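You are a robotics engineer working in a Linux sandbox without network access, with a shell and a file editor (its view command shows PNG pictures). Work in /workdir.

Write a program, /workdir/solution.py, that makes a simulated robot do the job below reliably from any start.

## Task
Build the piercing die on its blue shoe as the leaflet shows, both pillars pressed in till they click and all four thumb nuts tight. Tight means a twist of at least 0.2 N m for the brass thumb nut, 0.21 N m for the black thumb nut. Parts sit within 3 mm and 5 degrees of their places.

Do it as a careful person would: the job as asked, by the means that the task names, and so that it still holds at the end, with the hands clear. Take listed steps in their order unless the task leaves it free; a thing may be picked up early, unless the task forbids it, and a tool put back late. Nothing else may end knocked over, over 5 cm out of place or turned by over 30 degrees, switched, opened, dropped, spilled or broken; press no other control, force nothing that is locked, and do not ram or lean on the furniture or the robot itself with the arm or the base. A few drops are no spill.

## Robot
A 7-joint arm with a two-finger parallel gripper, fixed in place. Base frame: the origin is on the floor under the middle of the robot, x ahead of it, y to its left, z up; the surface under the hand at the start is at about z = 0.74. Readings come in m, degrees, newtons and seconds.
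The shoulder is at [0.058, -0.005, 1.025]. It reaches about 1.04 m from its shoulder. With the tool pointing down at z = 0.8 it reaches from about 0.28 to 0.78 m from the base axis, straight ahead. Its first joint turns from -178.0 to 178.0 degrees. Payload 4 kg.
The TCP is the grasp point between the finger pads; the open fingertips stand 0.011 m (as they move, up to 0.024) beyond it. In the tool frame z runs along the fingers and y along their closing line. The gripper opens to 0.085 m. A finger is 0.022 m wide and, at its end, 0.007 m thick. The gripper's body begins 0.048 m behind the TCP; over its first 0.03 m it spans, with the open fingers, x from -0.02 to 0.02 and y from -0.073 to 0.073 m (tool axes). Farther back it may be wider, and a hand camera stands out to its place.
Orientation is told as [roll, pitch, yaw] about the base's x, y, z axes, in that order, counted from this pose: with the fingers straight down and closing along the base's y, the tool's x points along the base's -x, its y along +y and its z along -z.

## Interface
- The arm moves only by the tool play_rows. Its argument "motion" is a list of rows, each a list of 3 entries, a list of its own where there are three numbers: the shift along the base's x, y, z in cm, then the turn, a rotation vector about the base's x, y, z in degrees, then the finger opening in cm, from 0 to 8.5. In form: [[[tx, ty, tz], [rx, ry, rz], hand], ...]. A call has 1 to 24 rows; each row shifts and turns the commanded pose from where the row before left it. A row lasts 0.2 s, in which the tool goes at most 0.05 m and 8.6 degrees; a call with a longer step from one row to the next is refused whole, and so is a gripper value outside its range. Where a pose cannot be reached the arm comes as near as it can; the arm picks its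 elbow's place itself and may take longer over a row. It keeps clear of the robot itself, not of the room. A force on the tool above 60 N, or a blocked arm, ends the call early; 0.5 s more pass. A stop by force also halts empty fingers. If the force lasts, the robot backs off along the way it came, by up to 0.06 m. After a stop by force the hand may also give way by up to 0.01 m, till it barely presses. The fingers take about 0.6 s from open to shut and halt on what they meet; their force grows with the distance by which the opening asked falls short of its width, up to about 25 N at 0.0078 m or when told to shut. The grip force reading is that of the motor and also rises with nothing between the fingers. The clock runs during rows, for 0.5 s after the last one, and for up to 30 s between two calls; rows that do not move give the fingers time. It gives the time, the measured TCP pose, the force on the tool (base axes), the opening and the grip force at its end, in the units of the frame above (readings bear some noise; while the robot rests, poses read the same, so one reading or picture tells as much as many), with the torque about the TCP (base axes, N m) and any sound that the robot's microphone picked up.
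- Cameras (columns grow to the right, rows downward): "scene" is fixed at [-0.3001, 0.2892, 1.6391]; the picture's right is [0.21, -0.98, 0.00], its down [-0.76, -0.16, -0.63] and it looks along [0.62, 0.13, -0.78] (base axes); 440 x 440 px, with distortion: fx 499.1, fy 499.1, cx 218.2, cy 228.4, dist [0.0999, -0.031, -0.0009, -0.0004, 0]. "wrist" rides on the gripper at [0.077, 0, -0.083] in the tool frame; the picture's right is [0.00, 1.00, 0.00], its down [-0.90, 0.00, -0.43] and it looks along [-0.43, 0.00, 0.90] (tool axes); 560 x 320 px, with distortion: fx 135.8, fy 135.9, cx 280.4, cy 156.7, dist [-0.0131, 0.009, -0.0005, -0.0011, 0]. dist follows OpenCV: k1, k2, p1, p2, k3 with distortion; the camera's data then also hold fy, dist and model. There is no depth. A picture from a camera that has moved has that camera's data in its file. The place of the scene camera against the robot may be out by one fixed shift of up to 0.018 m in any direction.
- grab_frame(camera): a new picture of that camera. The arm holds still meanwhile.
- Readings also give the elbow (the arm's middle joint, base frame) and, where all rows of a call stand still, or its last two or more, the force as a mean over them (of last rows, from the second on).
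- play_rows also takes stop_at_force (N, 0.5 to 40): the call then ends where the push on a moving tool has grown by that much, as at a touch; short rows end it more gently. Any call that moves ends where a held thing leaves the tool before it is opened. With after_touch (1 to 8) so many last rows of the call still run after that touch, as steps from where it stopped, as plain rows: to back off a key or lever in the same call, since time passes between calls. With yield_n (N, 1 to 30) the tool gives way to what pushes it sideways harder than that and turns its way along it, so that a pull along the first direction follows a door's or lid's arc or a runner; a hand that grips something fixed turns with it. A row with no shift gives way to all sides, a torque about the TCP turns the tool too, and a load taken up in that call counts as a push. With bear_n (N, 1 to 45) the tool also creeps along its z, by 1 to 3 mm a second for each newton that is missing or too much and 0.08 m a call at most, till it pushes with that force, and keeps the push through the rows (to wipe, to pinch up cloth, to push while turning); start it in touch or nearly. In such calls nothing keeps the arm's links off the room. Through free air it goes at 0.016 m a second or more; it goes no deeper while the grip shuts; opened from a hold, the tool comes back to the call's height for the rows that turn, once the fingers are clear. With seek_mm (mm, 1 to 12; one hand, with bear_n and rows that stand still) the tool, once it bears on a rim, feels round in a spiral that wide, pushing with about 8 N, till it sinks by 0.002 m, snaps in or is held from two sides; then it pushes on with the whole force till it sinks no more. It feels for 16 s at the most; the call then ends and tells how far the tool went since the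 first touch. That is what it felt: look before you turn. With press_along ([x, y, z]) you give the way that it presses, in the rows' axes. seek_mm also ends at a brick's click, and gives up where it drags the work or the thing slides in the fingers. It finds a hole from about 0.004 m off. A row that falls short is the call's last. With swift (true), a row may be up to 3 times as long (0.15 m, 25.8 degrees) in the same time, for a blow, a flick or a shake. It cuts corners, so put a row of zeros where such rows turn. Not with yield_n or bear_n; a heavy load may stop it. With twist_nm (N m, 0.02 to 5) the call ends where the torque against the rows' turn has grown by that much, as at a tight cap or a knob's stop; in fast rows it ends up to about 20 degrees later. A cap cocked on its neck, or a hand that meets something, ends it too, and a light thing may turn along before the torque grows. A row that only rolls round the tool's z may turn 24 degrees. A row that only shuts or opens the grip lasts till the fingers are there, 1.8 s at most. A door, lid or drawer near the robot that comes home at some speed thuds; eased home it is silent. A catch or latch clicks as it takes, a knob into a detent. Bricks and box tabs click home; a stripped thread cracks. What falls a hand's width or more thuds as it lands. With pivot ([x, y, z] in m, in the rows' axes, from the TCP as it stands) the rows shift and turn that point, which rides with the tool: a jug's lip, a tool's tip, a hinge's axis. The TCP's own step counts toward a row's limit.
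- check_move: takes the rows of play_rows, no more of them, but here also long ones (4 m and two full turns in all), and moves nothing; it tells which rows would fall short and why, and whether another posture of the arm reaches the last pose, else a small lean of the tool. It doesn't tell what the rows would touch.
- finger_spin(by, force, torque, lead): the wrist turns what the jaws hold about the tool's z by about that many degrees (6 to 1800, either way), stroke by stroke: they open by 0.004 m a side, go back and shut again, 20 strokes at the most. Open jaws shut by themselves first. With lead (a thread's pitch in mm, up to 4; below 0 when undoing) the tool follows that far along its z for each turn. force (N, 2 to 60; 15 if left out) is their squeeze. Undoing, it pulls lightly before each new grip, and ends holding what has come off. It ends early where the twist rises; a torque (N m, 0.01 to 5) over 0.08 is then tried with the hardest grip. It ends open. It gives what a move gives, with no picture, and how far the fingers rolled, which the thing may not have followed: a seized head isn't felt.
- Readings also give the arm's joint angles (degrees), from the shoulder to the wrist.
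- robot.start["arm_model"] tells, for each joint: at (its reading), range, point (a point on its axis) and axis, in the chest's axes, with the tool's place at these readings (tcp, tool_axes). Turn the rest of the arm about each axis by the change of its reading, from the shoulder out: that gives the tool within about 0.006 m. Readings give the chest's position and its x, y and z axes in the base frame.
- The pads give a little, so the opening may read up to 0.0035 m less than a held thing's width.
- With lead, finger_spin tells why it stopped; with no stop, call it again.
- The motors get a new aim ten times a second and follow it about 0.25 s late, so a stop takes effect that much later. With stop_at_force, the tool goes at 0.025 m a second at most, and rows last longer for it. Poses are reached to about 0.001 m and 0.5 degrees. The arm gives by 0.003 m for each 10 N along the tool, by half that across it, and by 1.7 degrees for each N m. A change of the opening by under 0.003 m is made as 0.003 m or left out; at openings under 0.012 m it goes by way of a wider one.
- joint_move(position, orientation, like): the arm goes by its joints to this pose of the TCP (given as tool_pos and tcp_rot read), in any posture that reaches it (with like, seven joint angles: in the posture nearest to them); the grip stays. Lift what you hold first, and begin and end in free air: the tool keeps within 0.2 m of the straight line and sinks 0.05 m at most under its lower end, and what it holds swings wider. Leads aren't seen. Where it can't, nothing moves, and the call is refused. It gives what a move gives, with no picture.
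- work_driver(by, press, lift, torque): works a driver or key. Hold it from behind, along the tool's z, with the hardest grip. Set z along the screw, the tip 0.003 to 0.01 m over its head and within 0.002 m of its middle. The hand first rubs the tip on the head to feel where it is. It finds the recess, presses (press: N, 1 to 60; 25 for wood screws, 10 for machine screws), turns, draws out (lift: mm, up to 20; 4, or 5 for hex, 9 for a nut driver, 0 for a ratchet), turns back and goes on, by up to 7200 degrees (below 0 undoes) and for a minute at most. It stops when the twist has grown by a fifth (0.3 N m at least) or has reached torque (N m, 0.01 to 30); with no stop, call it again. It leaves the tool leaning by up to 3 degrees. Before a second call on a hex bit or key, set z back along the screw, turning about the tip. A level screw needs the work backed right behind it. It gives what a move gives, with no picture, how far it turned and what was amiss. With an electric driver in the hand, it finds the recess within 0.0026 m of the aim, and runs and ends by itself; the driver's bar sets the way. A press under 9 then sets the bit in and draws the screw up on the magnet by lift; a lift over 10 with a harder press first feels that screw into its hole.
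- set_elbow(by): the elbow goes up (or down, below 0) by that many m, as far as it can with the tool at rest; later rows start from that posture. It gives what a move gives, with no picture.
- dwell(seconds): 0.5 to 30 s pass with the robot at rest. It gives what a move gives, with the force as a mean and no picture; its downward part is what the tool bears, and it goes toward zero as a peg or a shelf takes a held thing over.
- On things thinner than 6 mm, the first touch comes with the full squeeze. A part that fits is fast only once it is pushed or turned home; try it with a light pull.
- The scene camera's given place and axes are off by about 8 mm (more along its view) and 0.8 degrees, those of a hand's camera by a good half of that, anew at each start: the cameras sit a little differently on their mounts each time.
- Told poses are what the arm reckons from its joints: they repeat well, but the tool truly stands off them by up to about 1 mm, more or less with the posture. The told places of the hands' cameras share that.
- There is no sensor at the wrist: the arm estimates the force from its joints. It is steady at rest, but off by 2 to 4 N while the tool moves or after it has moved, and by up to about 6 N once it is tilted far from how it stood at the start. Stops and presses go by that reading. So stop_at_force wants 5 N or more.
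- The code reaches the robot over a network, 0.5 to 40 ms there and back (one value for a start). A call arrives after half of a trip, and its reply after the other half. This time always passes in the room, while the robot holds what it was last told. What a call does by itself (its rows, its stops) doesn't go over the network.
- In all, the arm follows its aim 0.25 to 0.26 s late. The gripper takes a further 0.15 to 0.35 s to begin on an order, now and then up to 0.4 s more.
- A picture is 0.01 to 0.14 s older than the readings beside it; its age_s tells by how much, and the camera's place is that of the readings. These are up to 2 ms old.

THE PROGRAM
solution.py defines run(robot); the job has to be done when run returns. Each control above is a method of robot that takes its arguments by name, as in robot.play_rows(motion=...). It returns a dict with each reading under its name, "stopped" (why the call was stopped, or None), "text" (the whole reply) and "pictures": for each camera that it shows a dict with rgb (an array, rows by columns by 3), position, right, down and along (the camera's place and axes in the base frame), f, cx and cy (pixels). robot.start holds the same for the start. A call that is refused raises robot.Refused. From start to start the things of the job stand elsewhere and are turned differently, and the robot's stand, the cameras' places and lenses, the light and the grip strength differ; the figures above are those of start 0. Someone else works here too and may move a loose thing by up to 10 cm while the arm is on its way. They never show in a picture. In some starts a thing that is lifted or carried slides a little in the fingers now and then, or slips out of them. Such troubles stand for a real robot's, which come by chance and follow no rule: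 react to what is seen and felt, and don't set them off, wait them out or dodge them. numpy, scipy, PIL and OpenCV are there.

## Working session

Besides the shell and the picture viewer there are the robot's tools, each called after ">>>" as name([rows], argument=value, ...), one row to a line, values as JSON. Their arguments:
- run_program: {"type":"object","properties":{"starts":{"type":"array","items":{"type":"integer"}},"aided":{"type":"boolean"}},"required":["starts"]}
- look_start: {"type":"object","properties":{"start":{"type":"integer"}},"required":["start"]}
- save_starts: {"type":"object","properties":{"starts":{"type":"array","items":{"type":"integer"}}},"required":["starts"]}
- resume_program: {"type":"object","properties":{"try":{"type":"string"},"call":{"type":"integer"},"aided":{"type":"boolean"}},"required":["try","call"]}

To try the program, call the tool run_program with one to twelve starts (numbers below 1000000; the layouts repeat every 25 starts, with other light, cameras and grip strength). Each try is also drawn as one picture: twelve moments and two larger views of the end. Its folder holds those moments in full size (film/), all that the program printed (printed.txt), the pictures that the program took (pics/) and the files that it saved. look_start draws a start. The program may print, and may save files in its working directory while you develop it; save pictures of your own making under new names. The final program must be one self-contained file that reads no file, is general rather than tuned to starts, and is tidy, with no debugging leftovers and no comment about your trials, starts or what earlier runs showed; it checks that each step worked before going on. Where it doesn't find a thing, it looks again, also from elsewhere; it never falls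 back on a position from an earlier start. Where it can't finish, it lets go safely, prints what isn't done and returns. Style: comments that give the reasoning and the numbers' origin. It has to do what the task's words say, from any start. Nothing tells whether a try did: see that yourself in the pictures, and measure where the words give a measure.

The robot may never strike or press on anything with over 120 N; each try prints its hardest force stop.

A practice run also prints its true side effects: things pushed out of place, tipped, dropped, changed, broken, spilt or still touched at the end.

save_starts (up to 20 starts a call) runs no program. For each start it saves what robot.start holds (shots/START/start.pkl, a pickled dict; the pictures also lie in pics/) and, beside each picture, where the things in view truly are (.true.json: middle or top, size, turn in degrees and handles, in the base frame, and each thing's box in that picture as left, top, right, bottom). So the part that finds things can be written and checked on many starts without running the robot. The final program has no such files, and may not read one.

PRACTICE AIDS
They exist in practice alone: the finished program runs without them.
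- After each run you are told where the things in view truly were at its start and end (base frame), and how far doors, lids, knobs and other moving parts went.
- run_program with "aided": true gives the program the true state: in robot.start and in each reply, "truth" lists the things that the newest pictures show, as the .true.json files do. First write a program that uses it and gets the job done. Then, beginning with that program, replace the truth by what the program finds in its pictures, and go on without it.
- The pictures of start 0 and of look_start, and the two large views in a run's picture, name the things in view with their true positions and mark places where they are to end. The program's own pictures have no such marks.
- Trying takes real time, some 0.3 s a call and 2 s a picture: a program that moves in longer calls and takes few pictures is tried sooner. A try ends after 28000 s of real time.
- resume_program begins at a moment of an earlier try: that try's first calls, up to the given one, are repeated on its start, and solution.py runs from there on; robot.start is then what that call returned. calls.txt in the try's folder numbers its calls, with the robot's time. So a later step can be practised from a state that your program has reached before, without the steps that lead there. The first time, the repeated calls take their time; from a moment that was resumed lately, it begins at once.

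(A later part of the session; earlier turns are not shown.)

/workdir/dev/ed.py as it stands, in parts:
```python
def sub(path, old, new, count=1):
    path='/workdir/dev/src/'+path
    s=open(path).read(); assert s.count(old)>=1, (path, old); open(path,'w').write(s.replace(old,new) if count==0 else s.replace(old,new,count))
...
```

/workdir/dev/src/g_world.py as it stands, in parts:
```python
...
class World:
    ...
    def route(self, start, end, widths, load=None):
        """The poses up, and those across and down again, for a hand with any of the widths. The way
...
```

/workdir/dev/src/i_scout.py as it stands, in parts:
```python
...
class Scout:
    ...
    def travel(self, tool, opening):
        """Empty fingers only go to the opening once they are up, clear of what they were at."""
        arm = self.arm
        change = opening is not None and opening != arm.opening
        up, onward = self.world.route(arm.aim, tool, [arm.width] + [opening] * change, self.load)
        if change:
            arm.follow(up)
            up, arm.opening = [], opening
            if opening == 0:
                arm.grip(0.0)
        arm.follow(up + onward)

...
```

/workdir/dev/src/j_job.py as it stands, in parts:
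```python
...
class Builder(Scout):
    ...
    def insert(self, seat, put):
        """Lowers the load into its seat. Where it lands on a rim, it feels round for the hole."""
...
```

```bash
cd /workdir; cat dev/src/f_find.py; cat dev/build.py dev/epilogue.py dev/tri.sh dev/ed.py
```

```text
# ---------------------------------------------------------------------------------------------
# Finding things
# ---------------------------------------------------------------------------------------------

TABLE_TOP = 0.74  # about; the touch on the shoe tells it exactly
SHOE_RISE = 0.034  # of the shoe's top over the table: a 12 mm board and the 22 mm shoe


def spot_shoe(view, grid, count=1):
    """The best places for a blue slab of the shoe's size on something that is not blue, with
    scores up to 1.3. Which way round it lies is left open."""
    def paint(x, y):
        slab, near, far = (inside(x, y, 0.25, 0.11, margin) for margin in (0, 0.008, 0.03))
        return (mean_over(inside(x, y, 0.24, 0.08)) + 0.3 * mean_over(slab)
                - 0.3 * mean_over(near & ~slab) - 1.5 * mean_over(far & ~near))
    blue, seen = grid.warp(view, ramp(blueness(view.rgb), -0.04, 0.04), TABLE_TOP + SHOE_RISE)
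    return best_matches(grid, TABLE_TOP + SHOE_RISE, blue * seen, paint, 0.18, np.arange(0, 180, 4), count)


def fit_shoe(view, rough):
    """The shoe in a view from above, or None. The yellow stripe tells its front from its back."""
    tries = [Thing(SHOE, rough @ level((0, 0, 0), yaw + flip)) for yaw in np.arange(-6, 7, 1.5) for flip in (0, 180)]
    shoe, _ = search(tries, [view], lattice(0.024, 0.002, (-0.006, 0, 0.006)))
    shoe.pose, share = refine(shoe, [view], slack_of((5, 5, 5), (0, 0, 3)))
    front, back = (np.median(blueness(view.sample(view.project(shoe.pose(box_corners(
        np.linspace(-0.1, 0.1, 21), [y], [0])))))) for y in (-0.0483, 0.0483))
    return shoe if share > 0.6 and front < -0.1 and back > 0 else None


def tint_of_wood(shoe, views):
    """The tint of the board, from a band round the shoe."""
    grid = Grid(shoe.pose, (0.17, 0.09), 0.003)
    band = ~inside(*np.moveaxis(grid.local, -1, 0), 0.25, 0.11, 0.01)
    return np.median([grid.fuse(views, [view.tint[..., i] for view in views], shoe.pose.p[2] - 0.022)[band]
                      for i in range(3)], 1)


class Ground:
    """A map of the heights that things can rest on."""

    def __init__(self, frame, table_top, things):
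        self.grid = Grid(frame, (0.7, 0.5), MM)
        self.heights = np.full(self.grid.local.shape[:2], table_top, np.float32)
        solids = [(thing.pose.p[2] + solid[6], thing, solid) for thing in things for solid in thing.shape.solids]
        for top, thing, solid in sorted(solids, key=lambda entry: entry[0]):
            cells = self.cells(thing.pose(rim_of(solid, 0))).astype(np.int32)
            cv2.fillConvexPoly(self.heights, cv2.convexHull(cells), float(top))

    def cells(self, points):
        local = (points - self.grid.frame.p) @ self.grid.frame.R[:, :2]
        return np.clip(np.round((local + self.grid.half) / MM), 0, np.array(self.heights.shape[::-1]) - 1).astype(int)

    def under(self, points):
        cells = self.cells(points)
        return self.heights[cells[..., 1], cells[..., 0]]

    def bears(self, thing):
        """Whether an upright thing is well supported: a round one has no step near it, and a plate
        has the ground close under the middle half of its length."""
        shape = thing.shape
        foot = rim_of(shape.solids[0], 0) * (1.25 if shape.round else 0.5)
        return np.abs(self.under(thing.pose(foot)) - thing.pose.p[2]).max() < 2 * MM

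    def rest(self, thing, shifts):
        """The shifts with the rise or fall that puts the thing on the ground."""
        points = thing.pose(thing.shape.corners) + shifts[:, None]
        return shifts + (self.under(points) - points[..., 2]).max(1)[:, None] * UP


def best_views(views, point, count):
    """The nearest views that show the point."""
    showing = [view for view in views if view.sees(view.project(point))]
    return sorted(showing, key=lambda view: np.linalg.norm(view.camera.p - point))[:count]


def find_board(shoe, views):
    """The board's rim is a step from its own tint to that of the table. The shoe lies square on it."""
    def paint(x, y):
        inner, board, outer = (inside(x, y, *BOARD.size[:2], margin) for margin in (-0.02, 0, 0.015))
        return mean_over(board & ~inner) - mean_over(outer & ~board)
    z, grid = shoe.pose.p[2] - 0.022, Grid(shoe.pose, (0.55, 0.33), 0.003)
    wood = grid.fuse(views, [view.layers["board"] * (1 - view.layers["red"]) for view in views], z)
    rough, _ = best_matches(grid, z, wood, paint, 0.42, [0])[0]
    board, _ = search([Thing(BOARD, rough)], views, lattice(0.012, 0.002), [shoe])
    return Thing(BOARD, refine(board, views, slack_of((3, 3, 0), (0, 0, 1)), [shoe])[0])


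def find_leaflet(shoe, views):
    """The leaflet's foot is a long straight step from bare table to pale paper behind the shoe.
    If none shows, the hand keeps off all of the space behind the shoe."""
    def paint(x, y):
        return mean_over(inside(x, y - 0.007, 0.43, 0.014)) - mean_over(inside(x, y + 0.007, 0.43, 0.014))
    z, grid = shoe.pose.p[2] - SHOE_RISE, Grid(shoe.pose @ level((0, 0.21, 0)), (0.36, 0.11), 0.003)
    paper = grid.fuse(views, [view.layers["grey"] + view.layers["blue"] for view in views], z)
    foot, score = best_matches(grid, z, paper, paint, 0.23, np.arange(-20, 21))[0]
    if score < 0.4:
        foot = (shoe.pose @ level((0, 0.15, 0))).at_height(z)
    return Thing(LEAFLET, foot @ Pose(R=turn([1, 0, 0], -30)))


def alike_in_colour(a, b):
    return a.colour == b.colour or {a.colour, b.colour} == {"grey", "black"}


def spot(shape, views, grid, z, count, lying=False, known=()):
    """Places where a patch of the shape's colour, as large as its first solid, stands out from
    its surroundings. Known things of that colour, and the leaflet, are blanked out first."""
    _, _, hx, hy, radius, low, high = shape.solids[0]
    length, width = (high - low, 2 * radius) if lying else (2 * (hx + radius), 2 * (hy + radius))
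    disc = shape.round and not lying

    def paint(x, y):
        body, near, far = (np.hypot(x, y) < radius + margin if disc else inside(x, y, length, width, margin)
                           for margin in (0, 0.003, 0.011))
        return mean_over(body) - 0.7 * mean_over(far & ~near)
    alike = [thing for thing in known if alike_in_colour(thing.shape, shape) or thing.shape is LEAFLET]
    layer = grid.fuse(views, [view.layers[shape.colour] * view.clear_of(alike) for view in views], z)
    # Off the board, cloths and the floor make patches far wider than the shape.
    wide = cv2.getStructuringElement(cv2.MORPH_ELLIPSE, (2 * int((width / 2 + 0.015) / grid.cell) + 1,) * 2)
    layer -= cv2.morphologyEx(layer, cv2.MORPH_OPEN, wide) * ~inside(*np.moveaxis(grid.local, -1, 0), *BOARD.size[:2], 0.01)
    matches = best_matches(grid, z, layer, paint, np.hypot(length, width) / 2 + 0.015,
                           [0] if disc else np.arange(0, 180, 4), count)
    return [pose for pose, score in matches if score > 0.2]


def find_rack(board, shoe, views):
    grid = Grid(board.pose, (0.42, 0.2), 0.002)
    for rough in spot(RACK, views, grid, board.pose.p[2] + RACK.size[2], 3):
        near = best_views(views, rough.p, 3)
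        rack, score = search([Thing(RACK, rough @ level((0, 0, 0), yaw)) for yaw in np.arange(-4.5, 5, 1.5)],
                             near, lattice(0.014, 0.002), [shoe])
        if score > 0.25:
            return Thing(RACK, refine(rack, near, slack_of((3, 3, 0), (0, 0, 2)), [shoe])[0])
    raise Trouble("the rack is not to be seen")


def placed(part, centre, R):
    """The part turned by R, with the middle of its first solid at centre."""
    return Thing(part, Pose(centre - R[:, 2] * (part.foot + part.top) / 2, R))


def leanings(tilts, step):
    """Rotations that lean the z axis by each of the tilts, in directions about step degrees apart."""
    return [turn(bearing(way), tilt) for tilt in tilts
            for way in np.linspace(0, 360, max(1, round(360 * np.sin(np.radians(tilt)) / step)), endpoint=False)]


def stances(part, rough, tipped):
    """The ways a part may lie at a rough place: flat on its foot or, if tipped, any other way too."""
    if not part.round:
        # A plate can hang over the board's 12 mm edge by an end or by a side.
        leans = [(0, 0), (0, -9), (0, -5), (0, 5), (0, 9), (-18, 0), (18, 0)] if tipped else [(0, 0)]
        turns = [rough.R @ turn(UP, yaw) @ turn([0, 1, 0], pitch) @ turn([1, 0, 0], roll)
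                 for yaw in np.arange(-4.5, 5, 1.5) for roll, pitch in leans]
    elif not tipped:
        turns = [np.eye(3)]
    elif part.size[2] < 0.03:
        turns = leanings(np.arange(0, 91 if part.reversible else 181, 15), 18)
    else:
        # A long part can only lie flat, or with one end on a step. The turns move its ends by 4 mm.
        turns = [np.eye(3)] + leanings((78, 90, 102), np.degrees(0.004 / part.radius))
    return [placed(part, rough.p, R) for R in turns]


def overlap(a, b):
    """Whether two things would have to share more than the 2 mm by which a fit can be out."""
    if np.linalg.norm(a.middle - b.middle) > a.shape.radius + b.shape.radius:
        return False
    small, large = sorted((a, b), key=lambda thing: thing.shape.radius)
    return large.distance(np.vstack([small.pose(small.shape.skin), small.middle])).min() < -2 * MM


def top_shows(thing, views):
    """The share of a rod's top face that shows its colour. The flanks of steel only mirror the wood."""
    part = thing.shape
    face = thing.pose(rim_of(part.solids[0] * [1, 1, 1, 1, 0.7 if part is BUTTON else 0.5, 1, 1], part.top))
    shares = [view.sample(view.project(face), view.layers[part.colour]).mean() for view in views]
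    return np.mean(shares) if shares else 0.0


def in_the_rack(world, views):
    """The parts that may stand in the rack's holes, with scores. The rack may face either way."""
    def tried(rack):
        things = [Thing(part, rack @ level(np.array(place) * MM)) for part, place in RACK_PLACES]
        return [(thing, top_shows(thing, best_views(views, thing.middle, 2))) for thing in things]
    return max((tried(world.rack.pose @ level((0, 0, 0), yaw)) for yaw in (0, 180)),
               key=lambda found: sum(score for _, score in found))


def on_the_ground(part, count, tipped, world, views):
    """Things that may be this part, with scores."""
    known = world.standing() + world.phantoms + [Thing(STRIPE, world.shoe.pose)]
    grid = Grid(world.board.pose, BOARD.high[:2] + world.margin, 0.002)
    z = world.board.pose.p[2] + (0.2 * part.width if tipped else 0.8 * part.top)
    long = part.round and part.size[2] > 0.03
    for rough in spot(part, views, grid, z, count + 3, tipped and long and part.top > 0.03, known):
        near = best_views(views, rough.p, 2 if tipped else 3)
        if near:
            shifts = lattice(0.016 if long else 0.008 if part.round else 0.012, MM if part.round and not tipped else 2 * MM)
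            yield search(stances(part, rough, tipped), near, shifts, world.near(rough.p), world.ground)


def find_parts(wanted, world, views):
    """Looks for the wanted parts (a list, with repeats). Those that clearly stand in their usual
    way join the world's loose things; other likely ones are returned, the likeliest first. Plates
    go first, so that their holes are not taken for nuts."""
    wanted, doubtful = list(wanted), []

    def sift(found, least, accepted):
        for thing, score in sorted(found, key=lambda entry: -entry[1]):
            if DEBUG > 1: print(least, thing.shape.name, round(score, 2), (world.shoe.pose.inv()(thing.middle) * 1000).round(), round(thing.pose.tilt))
            taken = world.loose + world.built + world.phantoms + doubtful
            if score > least and thing.shape in wanted and not any(overlap(thing, other) for other in taken):
                accepted.append(thing)
                if accepted is world.loose:
                    wanted.remove(thing.shape)

    def all_of(kind, tipped):
        return [found for part in dict.fromkeys(wanted) if part.round == kind and (tipped or part.stands)
                for found in on_the_ground(part, wanted.count(part), tipped, world, views)]

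    sift(in_the_rack(world, views), 0.4, world.loose)
    for kind in (False, True):
        sift([found for found in all_of(kind, False) if world.ground.bears(found[0])], 0.47 if kind else 0.42, world.loose)
        sift(all_of(kind, True), 0.33, doubtful)
    return doubtful


def identify(parts, rough, world, views):
    """Which of the parts lies at about the rough thing's place, and how, from close views, with
    its score. A small tilt on level ground is an error of the fit, and is taken out."""
    def merit(entry):
        return entry[1] - 0.1 * any(overlap(entry[0], other) for other in around)
    around, fits = world.near(rough.middle, but=rough), []
    place = level(rough.pose(UP * (rough.shape.foot + rough.shape.top) / 2), rough.pose.yaw)
    for part in parts:
        shifts = lattice(0.012 if part.size.max() > 0.03 else 0.006, 2 * MM)
        found = [search([guess], views, shifts, around, world.ground) for guess in stances(part, place, True)]
        for thing, _ in sorted(found, key=merit)[-5:]:
            thing.pose, _ = refine(thing, views, slack_of(2, (8, 8, 0) if part.round else 4), around)
            fits.append(search([thing], views, NO_SHIFT, around))
    thing, score = max(fits, key=merit)
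    if thing.shape.reversible and thing.pose.tilt > 90:
        thing.pose = frames_of(thing)[1]
    upright = placed(thing.shape, thing.pose(UP * (thing.shape.foot + thing.shape.top) / 2),
                     swing(thing.pose.axis, UP) @ thing.pose.R)
    rise = world.ground.rest(upright, NO_SHIFT)[0]
    if thing.pose.tilt < (10 if thing.shape.round else 2) and abs(rise[2]) < 2 * MM:
        upright.pose = upright.pose.shifted(rise)
        thing.pose, _ = refine(upright, views, slack_of((2, 2, 0), (0, 0, 0 if thing.shape.round else 2)), around)
    return thing, score


def seen_again(thing, world, view):
    """The thing's pose in a new view, or None if it is no longer at about its place."""
    part, around = thing.shape, world.near(thing.middle, but=thing)
    if not part.stands and thing.pose.tilt < 1:
        there = top_shows(thing, [view]) > 0.3
        return refine(thing, [view], slack_of((0.7, 0.7, 0), 0), around, radii=(2, 1.5))[0] if there else None
    spins = [0] if part.round else np.arange(-3, 4, 1.5)
    tries = [Thing(part, thing.pose @ level((0, 0, 0), yaw)) for yaw in spins]
    found, score = search(tries, [view], lattice(0.008, MM), around)
    if DEBUG: print('again', part.name, round(score, 2), ((found.middle - thing.middle) * 1000).round(1))
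    slack = slack_of((2, 2, 0), (0, 0, 0 if part.round else 2))
    return refine(found, [view], slack, around, (2, 1.5), level(found.middle))[0] if score > 0.4 else None
"""python3 build.py [dev [N [RUN K]]] : writes /workdir/solution.py; dev keeps the DEBUG lines and logs; N = stop after N parts; RUN K = for resume_program at the start of part K of RUN"""
import glob,sys,re,pickle
src='\n\n'.join(open(f).read().rstrip('\n')+'\n' for f in sorted(glob.glob('/workdir/dev/src/[a-r]_*.py')))
if len(sys.argv)>1:
    res=f'/workdir/runs/{sys.argv[3]}/w/{sys.argv[4]}.pkl' if len(sys.argv)>3 else None
    if res: print('call',pickle.load(open(res,'rb'))['call'])
    src+='\n\nSTOP_AFTER=%s\nRESUME=%r\n'%(sys.argv[2] if len(sys.argv)>2 else 99,res)+open('/workdir/dev/epilogue.py').read()
else:
    src=''.join(l for l in src.splitlines(True) if 'if DEBUG' not in l)
    assert 'DEBUG' not in src
open('/workdir/solution.py','w').write(src)
compile(src,'solution.py','exec'); print(len(src.splitlines()),'lines')
import builtins,pickle,time,traceback,os
DEBUG=True
_T0=time.time(); _B=[]; _F=[]
def print(*a,**k):
    if not _F: _F.append(open('log.txt','w'))
    builtins.print(round(_B[0].arm.reply['time']) if _B else 0,f'[{_N[0]}|{_P[0]}]',*[str(x).replace('np.float64','') for x in a],file=_F[0],flush=True)
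_N=[0];_P=[0]
class Counting:
    def __init__(s,r): s.r=r; s.start=r.start; s.Refused=r.Refused
    def __getattr__(s,k):
        f=getattr(s.r,k)
        def g(**kw):
            _N[0]+=1; out=f(**kw)
            if out.get('heard') or (out.get('stopped') and ('left the tool' in out['stopped'] or not any(x in kw for x in('stop_at_force','twist_nm','seek_mm')))): print('   <',k,out.get('heard'),out.get('stopped'))
            return out
        return g
def _dump(t): return t and (t.shape.name,t.pose.p,t.pose.R)
def _wd(w): return w and dict(fixed=[_dump(t) for t in(w.shoe,w.board,w.rack,w.leaflet)],built=[_dump(t) for t in w.built],loose=[_dump(t) for t in w.loose])
def _look(self):
    picture=self.robot.grab_frame(camera='wrist')['pictures']['wrist']
    d=dict(picture); d['read']={k:v for k,v in self.arm.reply.items() if k not in('pictures','truth')}; d['mount']=self.mount; d['wood']=self.wood; d['load']=_dump(self.load)
    d['world']=_wd(self.world)
    os.makedirs('v',exist_ok=True); pickle.dump(d,open(f'v/{_P[0]}.pkl','wb')); _P[0]+=1
    view=View(picture,self.arm.pose,self.arm.width,self.mount)
    return view if self.wood is None else view.colours(self.wood)
Scout.look=_look
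class _Done(Exception): pass
_install=Builder.install
_K=[0]
def _inst(self,seat):
    _K[0]+=1
    if _K[0]<=len(self.world.built): return
    if len(self.world.built)>=STOP_AFTER: raise _Done
    os.makedirs('w',exist_ok=True); pickle.dump(dict(world=_wd(self.world),mount=self.mount,wood=self.wood,call=_N[0]),open(f'w/{len(self.world.built)}.pkl','wb'))
    print('==',len(self.world.built),seat.part.name,(seat.local.p*1000).round()[0]); _install(self,seat)
Builder.install=_inst
_init=Builder.__init__
def _i(self,robot): _init(self,robot); _B.append(self)
Builder.__init__=_i
if RESUME:
    def _learn(self):
        d=pickle.load(open(RESUME,'rb')); W=d['world']; _N[0]=d.get('call',0)
        SH={s.name:s for s in [SHOE,BOARD,RACK,LEAFLET]+[x[0] for x in STEPS]}
        th=lambda d: Thing(SH[d[0]],Pose(d[1],d[2]))
        f=[th(x) for x in W['fixed']]; w=self.world=World(f[0]); w.board,w.rack,w.leaflet=f[1:]
        w.built=[th(x) for x in W['built']]; w.loose=[th(x) for x in W['loose']]; w.map_ground()
        self.mount,self.wood=d['mount'],d['wood']; self.arm.opening=min(self.arm.width,FULL_OPEN)
    Builder.learn_the_workplace=_learn
_run=run
def run(robot):
    try: _run(Counting(robot))
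    except _Done: print('stop')
    except Exception: print(traceback.format_exc()); builtins.print(traceback.format_exc()[-600:])
    print('END'); builtins.print(len(_B[0].world.built) if _B[0].world else None,'built')
_play=Arm.play
def _pl(self,poses,**o):
    j0=np.round(self.joints); ok=_play(self,poses,**o)
    if not ok and self.stopped==OUT_OF_REACH:
        f=lambda p:(p.p.round(3).tolist(),round(tool_yaw(p)),round(angle_between(p.axis,-UP)),round(wrist_angle(p)),round(strain(p),1))
        print('   SHORT',len(poses),'from',j0,'to',np.round(self.joints),'want',f(poses[-1]),'got',f(self.pose),self.reply['text'].split('out of reach')[1].split('\n')[0])
        pickle.dump([(p.p,p.R) for p in poses],open(f'short{_N[0]}.pkl','wb'))
    return ok
Arm.play=_pl
#!/bin/bash
# triage: ./tri.sh RUN
for d in /workdir/runs/$1_start*; do echo "=== $(basename $d) $(grep -c '==' $d/log.txt) parts, $(tail -1 $d/log.txt | cut -d' ' -f1) s"; grep -E "TROUBLE|Stopped|SHORT|SLID|go again|aside|Error|==|thud" $d/log.txt | sed 's/stopped in row/row/; s/; the commanded.*//; s/Not fitted.*//' | cut -c1-${2:-130} | awk '/==/{h=$0;next}{if(h){print h;h=""};print}' | head -${3:-14}; done
def sub(path, old, new, count=1):
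    path='/workdir/dev/src/'+path
    s=open(path).read(); assert s.count(old)>=1, (path, old); open(path,'w').write(s.replace(old,new) if count==0 else s.replace(old,new,count))
def between(path, a, b, new):
    path='/workdir/dev/src/'+path
    s=open(path).read(); i=s.index(a); j=s.index(b,i) if b else len(s); open(path,'w').write(s[:i]+new+s[j:])
```

```bash
cd /workdir; python3 - <<'E'
import sys; sys.path.insert(0,'dev')
from ed import *
sub('i_scout.py','''        change = opening is not None and opening != arm.opening
        up, onward = self.world.route(arm.aim, tool, [arm.width] + [opening] * change, self.load)
        if change:
''','''        opening = arm.opening if opening is None else opening
        change = opening != arm.opening
        up, onward = self.world.route(arm.aim, tool, [arm.width, opening] if change else [arm.width], self.load)
        if change:
''')
E
grep -n "\] \* " dev/src/*.py | cut -c1-170; python3 dev/build.py dev 3; nproc; free -g | head -2
```

```text
dev/src/b_arm.py:137:        if not self.play(poses + poses[-1:] * 2):
dev/src/b_arm.py:180:        self._note(self.robot.play_rows(motion=self._rows([self.aim] * 3), bear_n=force, seek_mm=reach_mm,
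dev/src/c_view.py:131:    """A level map: cell (row, column) lies at frame([column, row] * cell - half)."""
dev/src/d_shapes.py:43:    return a + ((np.arange(count) + 0.5) / count)[:, None] * (b - a), np.tile(unit(b - a), (count, 1))
dev/src/d_shapes.py:114:                closest = -np.sum(start[..., :2] * ray[..., :2], -1) / squared
dev/src/e_fit.py:25:        points, pixels, normals = points[keep], pixels[keep], unit(along[keep])[:, ::-1] * [1, -1]
dev/src/e_fit.py:28:        self.pixels = (pixels + offsets[:, None] * normals)[found]
dev/src/e_fit.py:36:        profile = view.sample(pixels[:, None] + s[:, None] * normals[:, None], how=cv2.INTER_CUBIC)
dev/src/e_fit.py:70:        return np.array(sums + [np.zeros_like(sums[0])] * 2)
dev/src/f_find.py:67:        return shifts + (self.under(points) - points[..., 2]).max(1)[:, None] * UP
dev/src/f_find.py:82:    wood = grid.fuse(views, [view.layers["board"] * (1 - view.layers["red"]) for view in views], z)
dev/src/f_find.py:117:    layer = grid.fuse(views, [view.layers[shape.colour] * view.clear_of(alike) for view in views], z)
dev/src/f_find.py:139:    return Thing(part, Pose(centre - R[:, 2] * (part.foot + part.top) / 2, R))
dev/src/f_find.py:176:    face = thing.pose(rim_of(part.solids[0] * [1, 1, 1, 1, 0.7 if part is BUTTON else 0.5, 1, 1], part.top))
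dev/src/g_world.py:92:        return up + up[-1:], across + across[-1:] * bool(down) + down
dev/src/h_plan.py:14:        self.local = level(np.r_[place, height] * MM)
dev/src/h_plan.py:90:            if hand_gap(tool, opening, others + [target] * bool(target), MM) >= 0:
dev/src/h_plan.py:104:    frames = [pose] + [pose @ Pose(UP * part.top, turn([0, 1, 0], 180))] * part.reversible
dev/src/j_job.py:139:            slides = (np.arange(-1, 2)[:, None, None] * tool.R[:, 0] - np.arange(14)[:, None] * UP).reshape(-1, 3) * MM
dev/src/j_job.py:244:        shifts = box_corners(*[np.arange(-1, 2) * 0.5 * MM] * 2, np.arange(-2, seat.entry / MM + 2) * MM)
dev/src/j_job.py:295:                if DEBUG: print('touched', round(highs[i] * 1000, 1))
dev/src/j_job.py:299:                    if DEBUG: print('pressed', round(highs[i] * 1000, 1), arm.clicked)
dev/src/j_job.py:347:            arm.play([Pose(centre, swing(arm.aim.axis, -UP) @ arm.aim.R)] * 2)
2083 lines
2
               total        used        free      shared  buff/cache   available
Mem:               3           0           3           0           0           3
```

>>> run_program(starts=[3])

```text
start 3: the program ran to its end; ended at 197 s after 103 calls; force stops 0; side effects: die block is still touched; picture: runs/023_start3/film.png
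truly, at the start (base frame, m): die spring middle [0.501, -0.261, 0.779], turned -37.0 degrees; die spring middle [0.609, -0.225, 0.779], turned 43.0 degrees; die block middle [0.347, 0.221, 0.76], turned -164.0 degrees; stripper plate middle [0.329, 0.131, 0.758], turned -4.0 degrees; punch holder middle [0.355, -0.08, 0.775], turned -90.0 degrees; shank plate middle [0.35, -0.355, 0.779], turned -90.0 degrees; stop pin middle [0.595, 0.12, 0.785], turned -90.0 degrees; die button middle [0.611, -0.087, 0.76], turned 102.0 degrees; piercing punch middle [0.525, 0.26, 0.785], turned -90.0 degrees; die button middle [0.648, -0.163, 0.76], turned 127.0 degrees; piercing punch middle [0.525, 0.2, 0.785], turned -90.0 degrees; die button middle [0.352, -0.227, 0.76], turned -72.0 degrees; piercing punch middle [0.525, 0.14, 0.785], turned -90.0 degrees; guide pillar middle [0.595, 0.255, 0.825], turned -90.0 degrees; guide pillar middle [0.595, 0.185, 0.825], turned -90.0 degrees; brass thumb nut middle [0.305, -0.243, 0.759], turned 9.0 degrees
truly, at the end (base frame, m): die spring middle [0.501, -0.261, 0.779], turned -37.0 degrees; die spring middle [0.609, -0.225, 0.779], turned 43.0 degrees; die block middle [0.515, -0.08, 0.782], turned 90.0 degrees; stripper plate middle [0.329, 0.131, 0.758], turned -4.0 degrees; punch holder middle [0.355, -0.08, 0.775], turned -90.0 degrees; shank plate middle [0.35, -0.355, 0.779], turned -90.0 degrees; stop pin middle [0.547, -0.08, 0.777], turned -145.0 degrees; piercing punch middle [0.525, 0.26, 0.785], turned -90.0 degrees; die button middle [0.648, -0.163, 0.76], turned 127.0 degrees; piercing punch middle [0.525, 0.2, 0.785], turned -90.0 degrees; die button middle [0.352, -0.227, 0.76], turned -72.0 degrees; piercing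 punch middle [0.525, 0.14, 0.785], turned -90.0 degrees; guide pillar middle [0.595, 0.255, 0.825], turned -90.0 degrees; guide pillar middle [0.595, 0.185, 0.825], turned -90.0 degrees; brass thumb nut middle [0.305, -0.243, 0.759], turned 9.0 degrees; brass thumb nut middle [0.465, -0.344, 0.759], turned 77.0 degrees
3 built
```

```bash
cd /workdir; cat runs/023_start3/log.txt | cut -c1-150; python3 dev/build.py dev
```

```text
92 [40|16] study die button -> ('die button', (0.59), array([ 82.5, 133. , -14. ]), (0.0), 13)
92 [40|16] == 0 stop pin 0.0
92 [40|16] plan stop pin 0.0 0.0 lean 0 0 wrist 32 -6
98 [43|17] take [-0.  -0.5  0. ] joints [ -9.  48. -41.  78.  33.  65.   9.]
104 [46|17] grip 0.0141 [-0.5  0.  -0.4]
104 [47|18] gauge [0.6 0.1 0. ] 0.0 0.36
110 [50|19] slide 0.47 0.37 [-3.4 -0.   2. ] 15 SLID
110 [50|19] gauge [-2.7 -0.   1.5] 11.5 0.53
110 [50|19] aim [-0.1 -0.1 -1.1] -0.01 0.86 [(11.3)]
115 [54|19] down 14.9 [ 0.1 -0.3] [-0.  0.  0.]
120 [55|19] seek 5.8 [-3.4  0.4] stopped in row 3: it sank and bears again, or is held from two sides; the commanded pose is now the measured one
125 [60|20] aim [ 0.3  0.5 -0.7] -0.13 0.79 [(0.0)]
125 [60|20] seated 0.51 [-0.5  0.5 -1. ] 0.0
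125 [60|20] == 1 die block 0.0
125 [60|20] plan die block 0.0 1.0 lean 0 0 wrist -22 -78
131 [63|21] again die block 0.66 [-1. -1.  0.]
131 [63|21] take [ 0.5 -0.7  0. ] joints [ 13.  32. -33. 115.  26.  40. -46.]
138 [66|21] grip 0.044 [-0.1 -0.2 -0.7]
138 [67|22] gauge [ 0.9 -0.5  0.3] 0.8 0.79
146 [71|23] slide 0.48 0.39 [-0.9  0.   2.4] 4 SLID
146 [71|23] gauge [-1.9  0.7  3.4] 3.1 0.8
146 [71|23] aim [-0.1 -0.1 -0.2] 0.01 0.97 [(3.8)]
153 [75|23] down -1.5 [-0.   0.2] [ 1.  1. -5.]
157 [79|24] aim [ 0.2 -0.  -0.5] 0.05 0.88 [(0.0)]
157 [79|24] seated 0.6 [ 0.  -0.5  0. ] 0.0
157 [79|24] == 2 die button -26.0
157 [79|24] plan die button 0.0 0.1 lean 0 0 wrist -6 -54
162 [82|25] again die button 0.57 [1. 1. 0.]
162 [82|25] take [0.6 1.2 0. ] joints [-22.  47. -24.  78.  20.  59. -20.]
168 [85|25] grip 0.0157 [ 0.3  0.3 -0.5]
168 [86|26] gauge [ 0.7 -0.3  0. ] 0.0 0.7
173 [89|27] slide 0.43 0.4 [-1.8 -0.   2. ] 12 
173 [89|27] gauge [0.4 0.2 0. ] 0.3 0.63
173 [89|27] aim [ 0.3  0.1 -0.1] -0.03 0.77 [(0.1)]
178 [93|27] down 15.5 [-0.   0.3] [-1.  0. -1.]
184 [94|27] seek 8.8 [ 1.2 -2.1] stopped in row 3: it sank and bears again, or is held from two sides; the commanded pose is now the measured one
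188 [98|28] aim [ 0.5 -0.1  0.5] 0.1 0.76 [(0.0)]
188 [98|28] seated 0.47 [ 0.  -0.5 -1. ] 0.0
196 [103|28] touched 0.1
196 [103|28] stop
196 [103|28] END
2083 lines
```

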